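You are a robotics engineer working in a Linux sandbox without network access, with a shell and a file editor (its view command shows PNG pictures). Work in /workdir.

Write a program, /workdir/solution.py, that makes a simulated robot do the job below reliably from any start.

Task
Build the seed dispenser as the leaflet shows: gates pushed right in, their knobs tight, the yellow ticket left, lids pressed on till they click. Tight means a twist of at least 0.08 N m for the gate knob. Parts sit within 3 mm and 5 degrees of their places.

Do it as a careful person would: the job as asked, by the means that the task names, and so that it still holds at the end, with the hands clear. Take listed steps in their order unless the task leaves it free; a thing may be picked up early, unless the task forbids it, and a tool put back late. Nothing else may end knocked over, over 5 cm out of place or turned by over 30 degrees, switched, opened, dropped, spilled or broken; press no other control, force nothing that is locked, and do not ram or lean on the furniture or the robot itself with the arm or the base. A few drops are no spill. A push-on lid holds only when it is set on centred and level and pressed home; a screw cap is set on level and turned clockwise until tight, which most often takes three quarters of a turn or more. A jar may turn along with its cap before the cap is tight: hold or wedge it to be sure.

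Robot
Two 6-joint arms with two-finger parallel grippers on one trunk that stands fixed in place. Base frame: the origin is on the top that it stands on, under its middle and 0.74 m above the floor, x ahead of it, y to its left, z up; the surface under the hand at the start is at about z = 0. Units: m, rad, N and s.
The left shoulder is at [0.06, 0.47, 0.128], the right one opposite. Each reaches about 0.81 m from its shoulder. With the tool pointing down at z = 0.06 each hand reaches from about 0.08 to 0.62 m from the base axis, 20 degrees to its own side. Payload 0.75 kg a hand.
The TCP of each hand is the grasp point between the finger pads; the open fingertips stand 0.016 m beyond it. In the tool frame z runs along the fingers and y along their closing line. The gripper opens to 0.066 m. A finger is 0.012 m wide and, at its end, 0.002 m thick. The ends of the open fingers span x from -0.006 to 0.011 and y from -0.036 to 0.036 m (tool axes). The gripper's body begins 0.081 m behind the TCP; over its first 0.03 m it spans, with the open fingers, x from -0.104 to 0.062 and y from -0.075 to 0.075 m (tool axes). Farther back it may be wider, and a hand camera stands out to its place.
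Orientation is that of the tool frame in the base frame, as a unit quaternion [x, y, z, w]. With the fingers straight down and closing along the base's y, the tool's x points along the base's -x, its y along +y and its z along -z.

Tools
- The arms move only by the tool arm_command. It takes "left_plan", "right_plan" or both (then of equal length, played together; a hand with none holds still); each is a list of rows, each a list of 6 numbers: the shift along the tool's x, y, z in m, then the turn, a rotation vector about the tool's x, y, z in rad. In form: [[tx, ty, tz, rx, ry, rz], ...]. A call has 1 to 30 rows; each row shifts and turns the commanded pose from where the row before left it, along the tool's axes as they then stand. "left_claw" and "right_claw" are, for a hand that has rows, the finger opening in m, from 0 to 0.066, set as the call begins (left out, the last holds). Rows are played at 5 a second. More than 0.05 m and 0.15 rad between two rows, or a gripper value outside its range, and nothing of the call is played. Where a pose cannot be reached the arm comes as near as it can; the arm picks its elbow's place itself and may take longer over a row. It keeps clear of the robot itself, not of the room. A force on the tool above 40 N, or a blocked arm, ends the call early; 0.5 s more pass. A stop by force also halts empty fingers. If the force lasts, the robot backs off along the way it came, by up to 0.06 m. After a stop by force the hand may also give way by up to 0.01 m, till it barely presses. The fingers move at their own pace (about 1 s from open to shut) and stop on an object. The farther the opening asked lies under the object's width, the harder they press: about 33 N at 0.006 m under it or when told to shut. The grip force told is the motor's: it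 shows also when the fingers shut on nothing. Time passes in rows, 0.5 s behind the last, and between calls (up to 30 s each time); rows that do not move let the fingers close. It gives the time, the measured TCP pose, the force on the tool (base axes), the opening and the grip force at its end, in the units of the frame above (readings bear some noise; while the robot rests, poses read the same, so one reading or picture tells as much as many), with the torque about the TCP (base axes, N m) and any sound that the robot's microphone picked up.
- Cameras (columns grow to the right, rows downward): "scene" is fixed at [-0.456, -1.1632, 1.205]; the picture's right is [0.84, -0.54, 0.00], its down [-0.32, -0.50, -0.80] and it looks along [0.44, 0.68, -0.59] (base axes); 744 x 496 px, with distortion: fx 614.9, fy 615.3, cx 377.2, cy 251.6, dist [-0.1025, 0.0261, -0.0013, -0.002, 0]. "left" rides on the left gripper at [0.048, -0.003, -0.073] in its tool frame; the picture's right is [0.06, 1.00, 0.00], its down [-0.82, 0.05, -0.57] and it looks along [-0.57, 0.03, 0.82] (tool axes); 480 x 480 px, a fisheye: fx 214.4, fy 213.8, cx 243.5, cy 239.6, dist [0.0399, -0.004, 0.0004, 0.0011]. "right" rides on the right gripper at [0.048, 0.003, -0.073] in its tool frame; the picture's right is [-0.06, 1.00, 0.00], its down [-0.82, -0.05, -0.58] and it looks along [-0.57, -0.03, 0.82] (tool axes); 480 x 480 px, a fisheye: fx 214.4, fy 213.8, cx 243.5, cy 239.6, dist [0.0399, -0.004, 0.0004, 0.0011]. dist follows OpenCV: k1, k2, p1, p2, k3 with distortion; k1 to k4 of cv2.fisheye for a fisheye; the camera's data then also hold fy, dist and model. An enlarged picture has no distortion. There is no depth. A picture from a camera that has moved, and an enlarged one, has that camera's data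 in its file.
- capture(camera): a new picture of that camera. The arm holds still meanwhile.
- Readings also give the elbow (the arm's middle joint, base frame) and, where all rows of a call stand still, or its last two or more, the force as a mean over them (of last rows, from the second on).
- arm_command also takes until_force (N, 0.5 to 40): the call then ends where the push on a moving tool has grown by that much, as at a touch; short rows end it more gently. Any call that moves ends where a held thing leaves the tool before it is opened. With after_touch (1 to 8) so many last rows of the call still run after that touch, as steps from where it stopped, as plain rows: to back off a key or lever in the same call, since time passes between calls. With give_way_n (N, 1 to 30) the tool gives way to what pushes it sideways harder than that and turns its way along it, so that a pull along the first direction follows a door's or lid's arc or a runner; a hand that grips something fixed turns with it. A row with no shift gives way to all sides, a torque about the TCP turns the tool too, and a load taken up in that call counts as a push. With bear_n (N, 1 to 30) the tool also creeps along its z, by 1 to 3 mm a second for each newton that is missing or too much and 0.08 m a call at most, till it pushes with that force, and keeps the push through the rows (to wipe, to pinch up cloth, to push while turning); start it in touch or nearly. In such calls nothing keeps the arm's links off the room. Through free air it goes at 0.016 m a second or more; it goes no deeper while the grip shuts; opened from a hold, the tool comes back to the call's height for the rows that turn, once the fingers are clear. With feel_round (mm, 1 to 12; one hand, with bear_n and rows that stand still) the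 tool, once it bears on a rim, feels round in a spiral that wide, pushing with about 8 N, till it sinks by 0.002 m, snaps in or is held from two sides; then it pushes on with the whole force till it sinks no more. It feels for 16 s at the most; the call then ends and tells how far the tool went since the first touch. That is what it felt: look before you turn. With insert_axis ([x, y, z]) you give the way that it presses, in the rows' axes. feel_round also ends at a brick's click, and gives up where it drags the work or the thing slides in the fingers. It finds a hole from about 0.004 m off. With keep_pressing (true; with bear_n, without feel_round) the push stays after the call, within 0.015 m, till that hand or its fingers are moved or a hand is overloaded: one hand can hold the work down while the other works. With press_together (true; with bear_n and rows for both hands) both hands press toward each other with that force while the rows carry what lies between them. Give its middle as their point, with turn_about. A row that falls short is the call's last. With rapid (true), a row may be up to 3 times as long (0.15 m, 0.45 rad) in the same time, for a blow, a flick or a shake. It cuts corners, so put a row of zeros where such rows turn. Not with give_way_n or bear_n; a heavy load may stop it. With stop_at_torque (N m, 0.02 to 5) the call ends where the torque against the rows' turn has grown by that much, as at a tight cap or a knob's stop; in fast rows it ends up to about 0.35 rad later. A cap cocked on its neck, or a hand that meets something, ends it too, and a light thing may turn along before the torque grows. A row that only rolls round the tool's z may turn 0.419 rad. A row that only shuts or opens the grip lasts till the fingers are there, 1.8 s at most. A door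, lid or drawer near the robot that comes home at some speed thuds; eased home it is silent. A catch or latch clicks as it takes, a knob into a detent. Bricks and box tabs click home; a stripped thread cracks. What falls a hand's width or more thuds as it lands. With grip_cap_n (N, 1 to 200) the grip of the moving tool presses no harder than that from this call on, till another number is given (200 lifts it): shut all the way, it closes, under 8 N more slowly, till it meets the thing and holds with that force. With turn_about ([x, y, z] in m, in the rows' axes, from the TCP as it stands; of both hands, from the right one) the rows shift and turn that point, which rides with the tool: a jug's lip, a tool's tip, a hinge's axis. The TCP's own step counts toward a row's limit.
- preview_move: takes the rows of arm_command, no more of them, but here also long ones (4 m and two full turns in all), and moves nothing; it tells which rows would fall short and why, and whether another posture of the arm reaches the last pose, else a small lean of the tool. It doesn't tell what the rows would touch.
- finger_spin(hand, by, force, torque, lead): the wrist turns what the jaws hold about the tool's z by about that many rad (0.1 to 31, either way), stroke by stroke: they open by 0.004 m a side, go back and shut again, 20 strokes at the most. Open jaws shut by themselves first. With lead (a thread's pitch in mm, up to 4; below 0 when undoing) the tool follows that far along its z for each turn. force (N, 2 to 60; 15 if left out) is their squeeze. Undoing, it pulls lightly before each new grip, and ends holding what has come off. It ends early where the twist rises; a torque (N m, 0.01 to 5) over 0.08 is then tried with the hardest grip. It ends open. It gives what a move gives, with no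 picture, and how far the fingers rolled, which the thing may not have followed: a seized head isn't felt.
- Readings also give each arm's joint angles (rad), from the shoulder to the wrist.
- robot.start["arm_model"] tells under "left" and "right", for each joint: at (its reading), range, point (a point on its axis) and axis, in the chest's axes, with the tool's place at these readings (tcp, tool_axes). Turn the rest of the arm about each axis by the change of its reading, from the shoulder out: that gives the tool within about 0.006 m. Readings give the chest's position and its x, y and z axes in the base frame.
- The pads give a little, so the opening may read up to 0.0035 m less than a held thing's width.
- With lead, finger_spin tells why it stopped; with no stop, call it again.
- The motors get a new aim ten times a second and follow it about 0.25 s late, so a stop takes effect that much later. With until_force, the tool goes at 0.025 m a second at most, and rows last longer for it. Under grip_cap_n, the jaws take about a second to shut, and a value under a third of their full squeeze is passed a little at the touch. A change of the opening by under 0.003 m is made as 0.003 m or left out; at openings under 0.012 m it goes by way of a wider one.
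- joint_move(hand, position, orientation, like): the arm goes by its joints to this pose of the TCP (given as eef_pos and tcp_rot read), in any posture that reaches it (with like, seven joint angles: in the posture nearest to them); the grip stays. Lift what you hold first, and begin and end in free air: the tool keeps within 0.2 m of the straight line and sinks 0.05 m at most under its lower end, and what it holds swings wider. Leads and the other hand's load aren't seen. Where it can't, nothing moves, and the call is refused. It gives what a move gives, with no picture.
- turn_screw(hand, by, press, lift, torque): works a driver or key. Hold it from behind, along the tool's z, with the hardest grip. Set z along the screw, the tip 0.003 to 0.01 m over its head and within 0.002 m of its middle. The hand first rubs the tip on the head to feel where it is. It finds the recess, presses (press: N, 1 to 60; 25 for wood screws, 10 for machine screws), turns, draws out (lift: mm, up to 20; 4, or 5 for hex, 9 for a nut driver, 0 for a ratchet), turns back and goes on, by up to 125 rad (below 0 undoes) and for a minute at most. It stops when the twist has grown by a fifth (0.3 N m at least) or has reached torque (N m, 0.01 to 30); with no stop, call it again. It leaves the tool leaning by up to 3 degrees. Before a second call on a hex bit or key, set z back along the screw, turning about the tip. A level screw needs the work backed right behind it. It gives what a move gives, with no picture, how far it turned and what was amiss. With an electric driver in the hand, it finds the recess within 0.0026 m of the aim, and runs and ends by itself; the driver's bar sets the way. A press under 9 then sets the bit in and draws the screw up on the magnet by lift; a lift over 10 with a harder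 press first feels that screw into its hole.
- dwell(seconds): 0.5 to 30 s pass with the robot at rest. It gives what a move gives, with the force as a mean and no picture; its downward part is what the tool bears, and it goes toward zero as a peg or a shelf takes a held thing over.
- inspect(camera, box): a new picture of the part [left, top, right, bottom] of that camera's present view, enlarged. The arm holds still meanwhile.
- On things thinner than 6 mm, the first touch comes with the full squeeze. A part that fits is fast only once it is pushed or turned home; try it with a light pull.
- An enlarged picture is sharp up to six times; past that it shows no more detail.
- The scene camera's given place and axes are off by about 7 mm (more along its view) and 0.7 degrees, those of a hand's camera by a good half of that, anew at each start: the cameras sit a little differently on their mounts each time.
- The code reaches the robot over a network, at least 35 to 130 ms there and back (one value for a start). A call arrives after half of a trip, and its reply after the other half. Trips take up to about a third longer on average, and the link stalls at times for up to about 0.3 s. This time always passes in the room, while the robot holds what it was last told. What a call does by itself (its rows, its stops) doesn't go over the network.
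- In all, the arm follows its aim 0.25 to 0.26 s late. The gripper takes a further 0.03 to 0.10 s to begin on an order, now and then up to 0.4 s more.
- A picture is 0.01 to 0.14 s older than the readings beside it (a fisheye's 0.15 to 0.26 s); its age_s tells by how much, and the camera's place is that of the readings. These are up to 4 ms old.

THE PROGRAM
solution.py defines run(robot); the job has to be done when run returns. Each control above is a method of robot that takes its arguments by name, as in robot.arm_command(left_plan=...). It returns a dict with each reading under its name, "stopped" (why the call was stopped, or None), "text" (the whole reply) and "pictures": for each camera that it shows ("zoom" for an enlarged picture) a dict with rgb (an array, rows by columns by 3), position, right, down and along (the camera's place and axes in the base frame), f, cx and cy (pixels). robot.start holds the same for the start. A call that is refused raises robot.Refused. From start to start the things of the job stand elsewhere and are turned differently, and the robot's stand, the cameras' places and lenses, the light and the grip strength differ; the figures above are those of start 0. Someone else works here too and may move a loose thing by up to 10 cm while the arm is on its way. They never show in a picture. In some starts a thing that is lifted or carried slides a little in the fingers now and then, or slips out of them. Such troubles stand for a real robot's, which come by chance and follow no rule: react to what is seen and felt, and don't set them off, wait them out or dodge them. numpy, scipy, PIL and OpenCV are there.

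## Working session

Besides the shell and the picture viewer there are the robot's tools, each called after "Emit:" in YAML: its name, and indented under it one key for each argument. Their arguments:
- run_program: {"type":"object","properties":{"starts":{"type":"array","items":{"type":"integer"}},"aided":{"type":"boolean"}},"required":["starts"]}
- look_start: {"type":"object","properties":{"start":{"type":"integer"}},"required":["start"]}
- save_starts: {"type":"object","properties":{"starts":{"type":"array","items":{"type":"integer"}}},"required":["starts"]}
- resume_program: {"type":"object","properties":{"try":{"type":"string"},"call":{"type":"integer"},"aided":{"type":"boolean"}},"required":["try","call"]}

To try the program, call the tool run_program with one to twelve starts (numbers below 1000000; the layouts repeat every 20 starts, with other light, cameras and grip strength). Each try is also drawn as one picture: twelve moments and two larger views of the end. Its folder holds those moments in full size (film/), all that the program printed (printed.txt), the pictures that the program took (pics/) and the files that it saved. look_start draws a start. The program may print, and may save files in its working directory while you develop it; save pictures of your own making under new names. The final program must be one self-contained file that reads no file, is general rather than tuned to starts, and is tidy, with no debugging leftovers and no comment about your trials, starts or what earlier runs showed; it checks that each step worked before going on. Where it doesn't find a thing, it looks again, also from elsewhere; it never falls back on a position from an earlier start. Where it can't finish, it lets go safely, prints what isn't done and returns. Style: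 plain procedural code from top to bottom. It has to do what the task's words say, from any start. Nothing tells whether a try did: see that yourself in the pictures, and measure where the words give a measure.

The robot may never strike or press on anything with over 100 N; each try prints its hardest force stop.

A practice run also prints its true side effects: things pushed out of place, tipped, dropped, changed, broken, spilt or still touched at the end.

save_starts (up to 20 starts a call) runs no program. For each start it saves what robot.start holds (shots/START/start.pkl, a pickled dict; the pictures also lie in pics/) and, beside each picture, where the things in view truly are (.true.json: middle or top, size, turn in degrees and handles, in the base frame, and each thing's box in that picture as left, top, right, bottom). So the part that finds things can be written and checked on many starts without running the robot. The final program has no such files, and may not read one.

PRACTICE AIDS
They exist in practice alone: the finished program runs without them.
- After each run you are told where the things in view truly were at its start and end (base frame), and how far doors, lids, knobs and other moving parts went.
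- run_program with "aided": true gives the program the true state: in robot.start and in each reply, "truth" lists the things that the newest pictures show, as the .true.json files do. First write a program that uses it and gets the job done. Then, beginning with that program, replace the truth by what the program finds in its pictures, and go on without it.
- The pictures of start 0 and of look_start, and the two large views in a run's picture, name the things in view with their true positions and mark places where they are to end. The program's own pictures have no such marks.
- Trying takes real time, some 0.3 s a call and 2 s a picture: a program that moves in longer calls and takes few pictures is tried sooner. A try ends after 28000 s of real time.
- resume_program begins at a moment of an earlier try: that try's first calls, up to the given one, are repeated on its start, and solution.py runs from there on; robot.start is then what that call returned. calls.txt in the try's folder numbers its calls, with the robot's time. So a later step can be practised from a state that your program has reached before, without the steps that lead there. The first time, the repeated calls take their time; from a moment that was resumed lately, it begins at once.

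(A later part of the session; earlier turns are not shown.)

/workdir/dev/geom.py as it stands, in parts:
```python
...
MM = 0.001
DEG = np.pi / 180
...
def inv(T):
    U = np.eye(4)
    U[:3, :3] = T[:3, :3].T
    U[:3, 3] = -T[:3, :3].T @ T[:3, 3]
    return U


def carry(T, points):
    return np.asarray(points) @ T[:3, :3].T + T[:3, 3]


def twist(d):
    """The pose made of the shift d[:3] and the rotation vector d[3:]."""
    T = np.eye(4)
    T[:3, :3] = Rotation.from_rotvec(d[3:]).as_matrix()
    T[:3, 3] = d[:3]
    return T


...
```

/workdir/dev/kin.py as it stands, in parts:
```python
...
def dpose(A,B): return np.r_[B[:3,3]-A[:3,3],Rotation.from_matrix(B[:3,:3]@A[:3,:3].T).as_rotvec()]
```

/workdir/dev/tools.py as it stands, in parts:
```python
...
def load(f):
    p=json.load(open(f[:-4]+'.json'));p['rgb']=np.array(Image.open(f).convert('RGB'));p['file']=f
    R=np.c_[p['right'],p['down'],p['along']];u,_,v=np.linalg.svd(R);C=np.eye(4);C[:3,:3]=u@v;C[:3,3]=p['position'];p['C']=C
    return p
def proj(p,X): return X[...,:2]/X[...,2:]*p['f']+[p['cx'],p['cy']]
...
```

View /tmp/a.png

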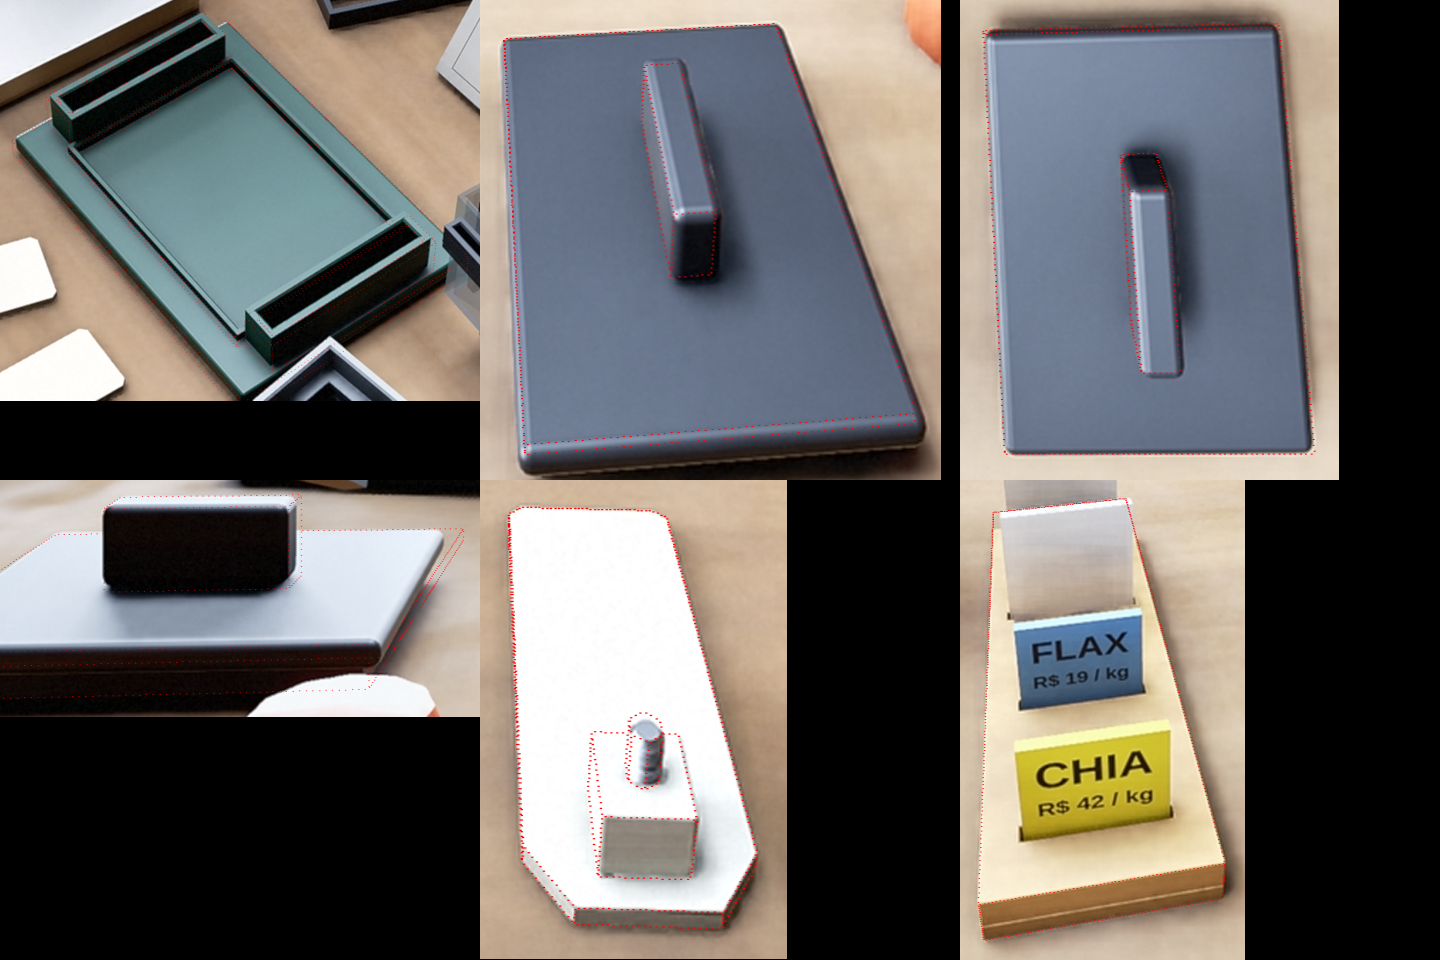

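View /tmp/b.png

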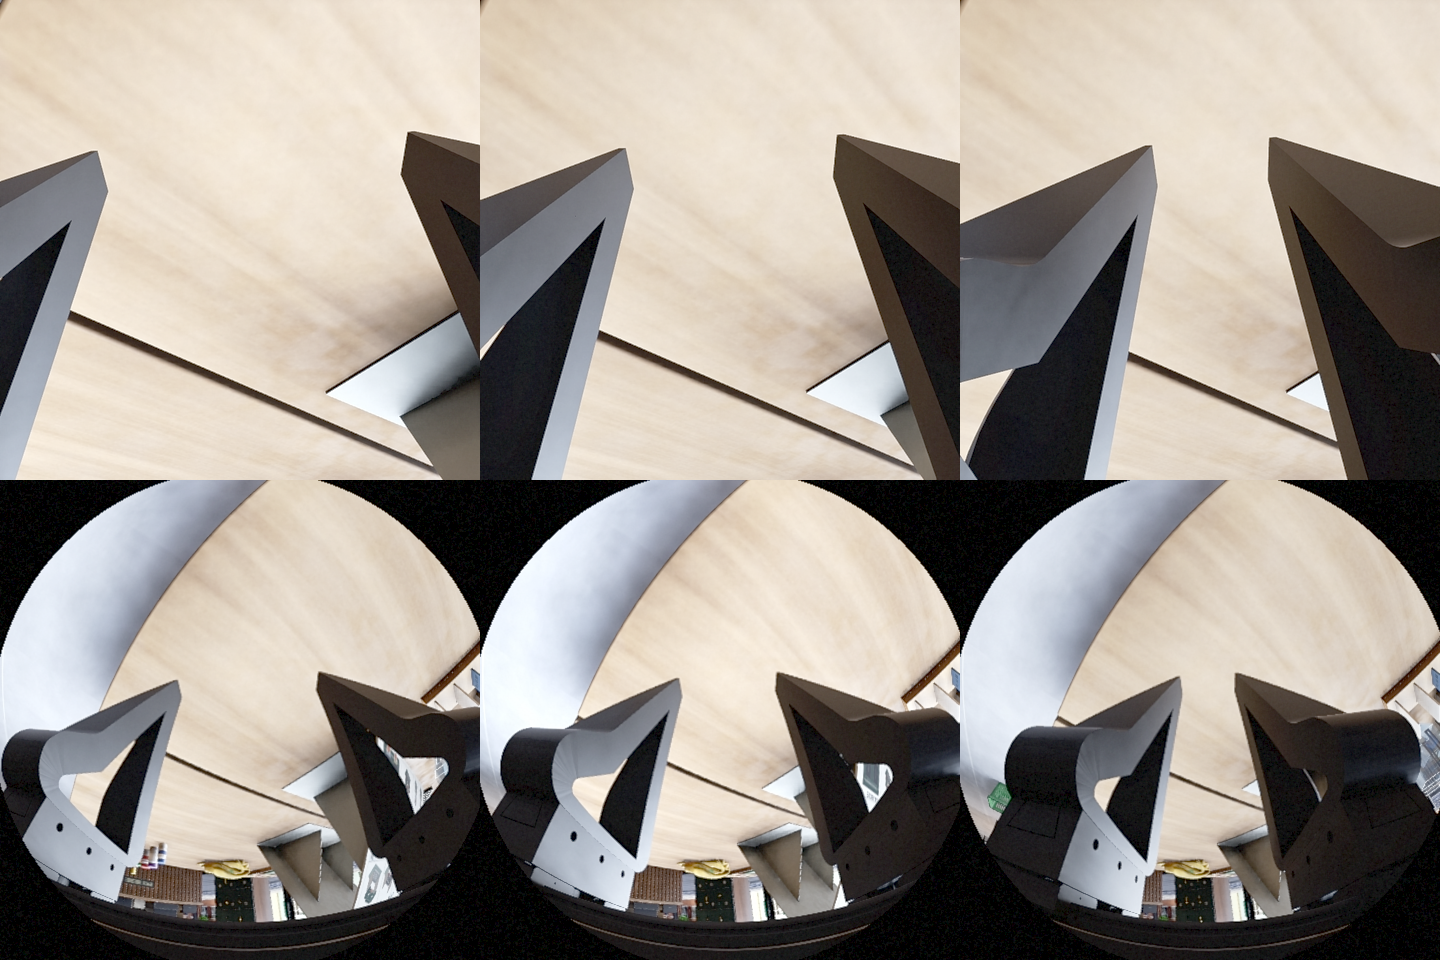

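```bash
cd /workdir/dev; cat > t9.py <<'E'
from tools import *; from kin import *; import pickle
from scipy.optimize import least_squares
log=[l for l in pickle.load(open('cal1.pkl','rb')) if l['h']=='left']
def grav(h,q):
    T,F=fk(h,q);e,w=F[2][0],F[4][0];ms=[(.8,(F[1][0]+e)/2,1),(.7,(e+w)/2,2),(1.0,w+.09*T[:3,2]-.008*T[:3,0],5)]
    return np.array([sum(np.cross(c-p,[0,0,-9.81*m])@a for m,c,k in ms if k>=j) for j,(p,a) in enumerate(F)])
for l in log: l['q']=q6(l['r'],'left');l['M']=inv(tcp(l['r'],'left'))@l['C'];l['g']=grav('left',l['q']);l['e']=np.linalg.solve(jac('left',l['q']),dpose(tcp(l['r'],'left'),l['cmd']))
Mn=log[0]['M']
def rs(x):
    out=[]
    for l in log:
        dq=(x[:6]+x[6:12]*l['g']+x[12:18]*np.tanh(l['g']/.03))*DEG
        Tm=tcp(l['r'],'left')@inv(fk('left',l['q'])[0])@fk('left',l['q']+dq)[0]
        Tt=l['Ct']@inv(l['M']@twist(x[18:24]*np.r_[[MM]*3,[DEG]*3]));out.append(dpose(Tm,Tt))
    return np.array(out)
def res(x): return np.r_[(rs(x)/np.r_[[1.5*MM]*3,[.4*DEG]*3]).ravel(),x[:6]/2,x[6:12]/1,x[12:18]/.5,x[18:21]/2.5,x[21:24]/.4]
s=least_squares(res,np.zeros(24),loss='soft_l1');print(s.x.reshape(4,6).round(2));R=rs(s.x);print('rms',(R.std(0)/np.r_[[MM]*3,[DEG]*3]).round(2))
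for l,r in list(zip(log,R))[::1][:36]: print('g',l['g'][3:].round(2),'e',np.degrees(l['e']).round(1),'dq',np.degrees(np.linalg.solve(jac('left',l['q']),r)).round(1),(r/np.r_[[MM]*3,[DEG]*3]).round(1),l['tag'])
E
python3 t9.py; cat > t10.py <<'E'
from tools import *; from kin import *; import pickle
from scipy.optimize import least_squares
E='/workdir/runs/007_start1/pics/'
st=pickle.load(open('/workdir/shots/1/start.pkl','rb'));M=inv(tcp(st,'right'))@load(E+'000_right.png')['C']
Z=[load(E+f) for f in('096_zoom.png','102_zoom.png','107_zoom.png')];Fi=[load(E+f) for f in('098_right.png','104_right.png','109_right.png')];O=[.066,.045,.025]
def fish(p,X):
    r=np.hypot(X[0],X[1]);t=np.arctan2(r,X[2]);k=p['dist'];return X[:2]/r*t*(1+k[0]*t**2+k[1]*t**4+k[2]*t**6+k[3]*t**8)*[p['f'],p['fy']]+[p['cx'],p['cy']]
pts={'A':(Z,[(97,151),(145,148),(192,145)],[(409,131),(357,135),(310,138)]),'B':(Z,[(107,191),(153,189),(197,187)],[(401,175),(353,178),(309,181)]),'C':(Z,[(71,221),(125,218),(177,215)],[(441,199),(383,203),(331,206)]),
'knee':(Fi,[(68,249),(108,246),(160,246)],[(410,237),(370,238),(315,241)]),'innerfoot':(Fi,[(139,381),(164,386),(192,387)],[(378,376),(353,381),(324,384)]),'bulge':(Fi,[(39,283),(74,283),(117,288)],[(462,268),(427,270),(378,278)]),
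'bulgeout':(Fi,[(12,250),(32,251),(58,252)],[None,(452,228),(425,231)]),'base':(Fi,[(119,424),(145,429),(180,434)],[None,None,None])}
for k,(V,L,R) in pts.items():
    def res(x):
        r=[]
        for v,o,l,rr in zip(V,O,L,R):
            for s,uv in((-1,l),(1,rr)):
                if uv is None: continue
                X=carry(inv(M),np.array([x[0],s*(o/2+x[1])+x[3],x[2]]));r+=list((proj(v,X) if V is Z else fish(v,X))-uv)
        return r+[x[3]*100]
    s=least_squares(res,[.01,0,-.01,0]);print(k,(s.x*1000).round(1),np.abs(s.fun).max().round(1))
E
python3 t10.py
```

```text
[[ 0.14 -0.57 -0.15  0.9  -0.29 -2.21]
 [-0.    0.05  0.03  0.17 -0.5  -0.05]
 [-0.   -0.03 -0.01  0.06  0.13 -0.24]
 [ 0.58 -6.93 -3.66 -0.17  0.09  0.13]]
rms [1.63 2.33 2.11 0.61 0.55 0.44]
g [-0.24  0.01  0.02] e [-0.   0.4 -0.6  0.1  0.3 -0.4] dq [-0.  -0.4  0.8  0.1 -0.6  0.6] [-0.9  0.  -0.7 -0.1  0.   0.7] rand
g [ 0.28  0.23 -0.01] e [ 0.  -0.5  0.1 -0.1  0.4  0.2] dq [-1.6  0.7 -1.4  1.9  0.5 -2.1] [ 4.3 -1.5  1.9 -0.2  1.6 -0.2] rand
g [ 0.27  0.45 -0.01] e [-0.4 -0.1  0.1  0.5 -0.3 -0.8] dq [ 1.   0.9 -1.5  0.1  1.8  0.6] [-1.7 -4.3  2.7  0.7  0.7  0.2] rand
g [ 0.27  0.01 -0.01] e [-0.3  0.7 -1.   0.6  0.5 -0.2] dq [-0.2 -0.9  1.5 -0.3 -1.  -1. ] [ 1.   3.4 -0.6 -0.  -0.3 -1. ] rand
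g [ 0.01  0.22 -0.  ] e [-0.4 -0.7  0.4  0.6 -0.2 -0.6] dq [ 0.2  0.5 -0.6 -0.2  0.4  0.8] [ 0.5 -1.9  0.7  0.2  0.   0.5] rand
g [0.17 0.28 0.  ] e [ 0.1  0.3 -0.8 -0.1  0.5 -0.1] dq [ 0.   0.5 -0.4  0.1  0.5 -0.9] [ 0.1 -0.8 -1.4  0.7  0.3 -0.8] rand
g [ 0.55 -0.12  0.  ] e [-0.2  0.3  0.3  0.2  0.1 -0.4] dq [ 0.   1.7 -4.2  1.4  3.3 -1.7] [-3.3 -6.9 10.4  1.2  1.1  0.7] rand
g [-0.11  0.22  0.02] e [-0.2  0.7 -1.   0.5  0.6 -0.4] dq [ 1.  -0.1  0.1 -1.4 -0.1  1. ] [-1.6 -0.5 -0.9  0.9 -0.7  0. ] rand
g [-0.29  0.22  0.03] e [ 0.  -0.3 -0.1  0.1  0.3 -0.2] dq [ 0.6 -0.2 -0.2 -0.8  0.1  1.1] [-1.3 -1.1  1.1  0.5 -0.2  0.2] rand
g [ 0.59 -0.19  0.02] e [-0.4  0.1 -0.6  0.4 -0.2 -0.8] dq [-0.4  0.3 -1.   0.7  0.2 -1.4] [-0.2 -2.4  2.1  0.4  0.8 -0.3] rand
g [ 0.02  0.22 -0.01] e [-0.2  0.7 -1.1  0.3  0.6 -0.5] dq [-0.2 -0.9  1.7  0.2 -1.3  0.6] [-1.7  2.2 -2.2 -0.7 -0.2  0.7] rand
g [-0.43 -0.12  0.04] e [ 0.4  0.7 -1.   0.2  0.5  0.2] dq [ 0.7 -1.2  1.6 -0.7 -1.1 -0. ] [-4.4 -2.8 -0.   0.6 -0.8 -0.2] rand
g [-0.53  0.03  0.03] e [ 0.4 -0.7  0.2  0.1 -0.3 -0. ] dq [-0.3  0.4 -0.5 -0.2  0.6  0.1] [1.3 2.1 0.1 0.2 0.4 0. ] rand
g [-0.54 -0.03  0.02] e [ 0.2  0.1  0.2  0.1 -0.4 -0.2] dq [-0.4 -0.3 -0.2  0.1  0.4  0.5] [ 0.5  1.9  3.1 -0.1  0.2  0.6] rand
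g [-0.06  0.34  0.02] e [ 0.2 -0.3 -0.2 -0.1  0.6  0.1] dq [-0.2  0.4 -0.6  0.6  0.2 -1. ] [ 1.3 -2.   1.3 -0.3  0.2 -0.6] rand
g [-0.52 -0.02  0.04] e [ 0.3  0.7 -1.2 -0.2  0.4  0.1] dq [ 0.4 -1.3  1.8 -0.2 -1.2  0.9] [-5.5 -1.3 -1.3  0.3 -0.   1. ] rand
g [-0.29  0.34  0.  ] e [ 0.1 -0.6  0.4 -0.4 -0.5  0.1] dq [-0.7  0.1 -0.3  0.9  1.  -0.4] [-0.1  1.7  1.  -0.4  0.9  0.2] rand
g [-0.24  0.21  0.02] e [ 0.2  0.5 -0.9 -0.1  0.5  0.3] dq [-0.1 -0.6  1.2  0.3 -1.3 -1.1] [-0.5  0.9 -1.7 -0.5 -0.8 -0.5] rand
g [-0.43  0.15  0.03] e [-0.  -0.6  0.   0.   0.5 -0.1] dq [ 1.3  0.8 -0.9 -0.7 -0.3  1.4] [ 2.4 -5.2 -0.   0.6  0.1 -0.1] rand
g [-0.1   0.48  0.01] e [ 0.2  0.2  0.  -0.2 -0.1 -0.1] dq [-1.2  0.3 -0.4  1.6  0.9 -1.3] [ 1.7  1.9 -0.  -0.2  1.2  0.4] rand
g [ 0.27  0.07 -0.01] e [-0.1  0.9 -1.4 -0.2  0.7  0.3] dq [-0.3 -1.9  3.1  0.6 -2.7 -0.7] [-2.1  3.2 -2.8 -1.3 -0.4 -1. ] rand
g [-0.26  0.37  0.04] e [-0.1 -0.4  0.3  0.2 -0.3 -0. ] dq [ 1.5  0.9 -1.5 -2.6  0.4  2.1] [ 2.  -2.9  1.7  1.5 -0.1 -0.8] rand
g [0.41 0.18 0.  ] e [ 0.1  0.5 -1.2 -0.3  0.8 -0.2] dq [-0.5 -1.6  2.3  0.6 -1.9 -0. ] [-2.7  4.9 -0.9 -1.3  0.2 -0.3] base
g [ 0.42  0.18 -0.  ] e [ 0.2 -0.2 -0.1 -0.1  0.4 -0. ] dq [-0.3 -0.5  0.9 -0.2 -0.9  0. ] [ 1.1  2.6 -0.7 -0.3 -0.3 -0.1] back[0.005, 0, 0]
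g [ 0.42  0.17 -0.  ] e [-0.1 -0.1 -0.5  0.   0.3 -0.4] dq [-0.1 -0.4  0.7 -0.1 -0.7  0. ] [-0.3  1.  -0.3 -0.3 -0.2 -0.2] back[-0.005, 0, 0]
g [ 0.42  0.17 -0.  ] e [ 0.3 -0.2 -0.6 -0.   0.3 -0.1] dq [-0.2 -0.4  0.7 -0.1 -0.7  0.1] [ 0.4  1.6 -0.5 -0.3 -0.2 -0.1] back[0, 0.005, 0]
g [0.42 0.18 0.  ] e [-0.  -0.4  0.3  0.1 -0.  -0.3] dq [-0.1 -0.4  0.7 -0.1 -0.7  0.1] [-0.2  1.  -0.4 -0.3 -0.2 -0.2] back[0, -0.005, 0]
g [0.42 0.18 0.  ] e [-0.1 -0.   0.1 -0.1 -0.  -0.1] dq [-0.1 -0.4  0.2  0.  -0.1 -0.2] [ 0.3  1.3  2.1 -0.2 -0.1 -0.1] back[0, 0, 0.02]
g [ 0.42  0.16 -0.  ] e [-0.  -0.7 -0.9  0.2  0.6 -0.4] dq [-0.1 -0.3  0.8 -0.3 -1.   0.2] [ 0.6  1.1 -1.7 -0.3 -0.3 -0.2] back[0, 0, -0.02]
g [0.42 0.18 0.  ] e [-0.   0.5 -0.8  0.4  0.4 -0.7] dq [-0.1 -0.4  0.8 -0.1 -0.7  0. ] [-0.   1.6 -0.6 -0.3 -0.2 -0.2] rot[0.1, 0, 0]
g [ 0.43  0.16 -0.  ] e [-0.1 -1.1  0.6  0.1 -0.6 -0.3] dq [ 0.3  0.1  0.1 -0.6  0.4  0.3] [-0.7  0.8 -1.1  0.6 -0.3  0. ] rot[-0.1, 0, 0]
g [ 0.42  0.17 -0.  ] e [ 0.1 -0.9  0.2 -0.5 -0.1 -0.1] dq [-0.5 -0.3  0.2  0.8 -0.2 -0.4] [ 0.4  1.9  0.2 -0.5  0.5  0.3] rot[0, 0.1, 0]
g [ 0.43  0.17 -0.  ] e [-0.1  0.1 -0.9  0.7  0.6 -0.7] dq [ 0.1 -0.4  1.  -0.9 -1.   0.4] [ 0.2  1.1 -1.1 -0.  -0.8 -0.5] rot[0, -0.1, 0]
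g [ 0.42  0.17 -0.  ] e [-0.   0.2 -0.6  0.   0.2 -0.1] dq [-0.2 -0.4  0.7 -0.1 -0.7 -0.2] [ 0.2  1.6 -0.6 -0.1 -0.2 -0.4] rot[0, 0, 0.1]
g [0.42 0.17 0.  ] e [-0.1  0.1 -0.4  0.2 -0.1 -1. ] dq [-0.1 -0.4  0.6 -0.1 -0.6  0.4] [ 0.1  1.4 -0.5 -0.4 -0.2  0.2] rot[0, 0, -0.1]
g [ 0.06  0.05 -0.  ] e [-0.   0.3 -0.5  0.5  0.4 -0.3] dq [ 0.  -0.7  1.1 -0.7 -1.7 -0.2] [ 1.9  0.9 -1.2 -0.5 -1.3 -0.3] base
A [ 9.2 -0.1 16.3  2.3] 1.3
B [-1.2  0.1 16.9  2.2] 0.5
C [ 2.3  2.1 -0.3  2.2] 1.6
knee [ 27.8   0.2 -46.8  -0. ] 3.7
innerfoot [-27.6   9.9 -53.5   3. ] 3.1
bulge [ 25.9   7.  -54.5   1.7] 3.9
bulgeout [ 28.   24.8 -46.3  -0.9] 2.6
base [-22.2   7.5 -70.1   0. ] 2.4
```

```bash
cd /workdir; ls -la . dev runs | head -100; wc -l dev/*.py
```

```text
.:
total 40
drwxr-xr-x  7 agent agent 4096 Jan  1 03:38 .
drwxr-xr-x 22 root  root  4096 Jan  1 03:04 ..
drwxr-xr-x  2 agent agent 4096 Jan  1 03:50 dev
drwxr-xr-x  2 agent agent 4096 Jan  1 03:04 pics
drwxr-xr-x  8 agent agent 4096 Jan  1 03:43 runs
drwxr-xr-x 22 agent agent 4096 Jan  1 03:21 shots
-rw-r--r--  1 agent agent 4329 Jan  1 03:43 solution.py
drwxr-xr-x  3 agent agent 4096 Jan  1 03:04 start0

dev:
total 240
drwxr-xr-x 2 agent agent   4096 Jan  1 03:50 .
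drwxr-xr-x 7 agent agent   4096 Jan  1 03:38 ..
-rw-r--r-- 1 agent agent   2714 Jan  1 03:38 base.py
-rw-r--r-- 1 agent agent 140112 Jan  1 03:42 cal1.pkl
-rw-r--r-- 1 agent agent  11262 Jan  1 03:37 edge.py
-rw-r--r-- 1 agent agent   5786 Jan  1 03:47 geom.py
-rw-r--r-- 1 agent agent    351 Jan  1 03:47 gridv.py
-rw-r--r-- 1 agent agent    959 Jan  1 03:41 kin.py
-rw-r--r-- 1 agent agent   3279 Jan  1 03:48 models0.py
-rw-r--r-- 1 agent agent    692 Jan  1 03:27 mont.py
-rw-r--r-- 1 agent agent   2118 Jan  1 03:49 par.json
-rw-r--r-- 1 agent agent   2199 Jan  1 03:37 pfit.py
-rw-r--r-- 1 agent agent    839 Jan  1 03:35 t1.py
-rw-r--r-- 1 agent agent   1579 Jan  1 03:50 t10.py
-rw-r--r-- 1 agent agent    543 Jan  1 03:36 t2.py
-rw-r--r-- 1 agent agent    783 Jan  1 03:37 t3.py
-rw-r--r-- 1 agent agent   2060 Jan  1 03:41 t4.py
-rw-r--r-- 1 agent agent    412 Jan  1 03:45 t5.py
-rw-r--r-- 1 agent agent    650 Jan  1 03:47 t6.py
-rw-r--r-- 1 agent agent   2887 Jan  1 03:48 t7.py
-rw-r--r-- 1 agent agent   1022 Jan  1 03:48 t8.py
-rw-r--r-- 1 agent agent   1388 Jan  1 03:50 t9.py
-rw-r--r-- 1 agent agent   1738 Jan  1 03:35 tools.py

runs:
total 32
drwxr-xr-x 8 agent agent 4096 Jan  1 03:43 .
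drwxr-xr-x 7 agent agent 4096 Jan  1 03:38 ..
drwxr-xr-x 3 agent agent 4096 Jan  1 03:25 002_start1
drwxr-xr-x 4 agent agent 4096 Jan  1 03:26 003_start1
drwxr-xr-x 4 agent agent 4096 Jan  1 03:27 004_start1
drwxr-xr-x 4 agent agent 4096 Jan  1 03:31 005_start1
drwxr-xr-x 4 agent agent 4096 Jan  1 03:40 006_start1
drwxr-xr-x 4 agent agent 4096 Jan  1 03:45 007_start1
   54 dev/base.py
  211 dev/edge.py
  154 dev/geom.py
    6 dev/gridv.py
   18 dev/kin.py
   45 dev/models0.py
   14 dev/mont.py
   33 dev/pfit.py
   11 dev/t1.py
   19 dev/t10.py
   10 dev/t2.py
   10 dev/t3.py
   26 dev/t4.py
    6 dev/t5.py
   10 dev/t6.py
   29 dev/t7.py
   10 dev/t8.py
   18 dev/t9.py
   29 dev/tools.py
  713 total
```

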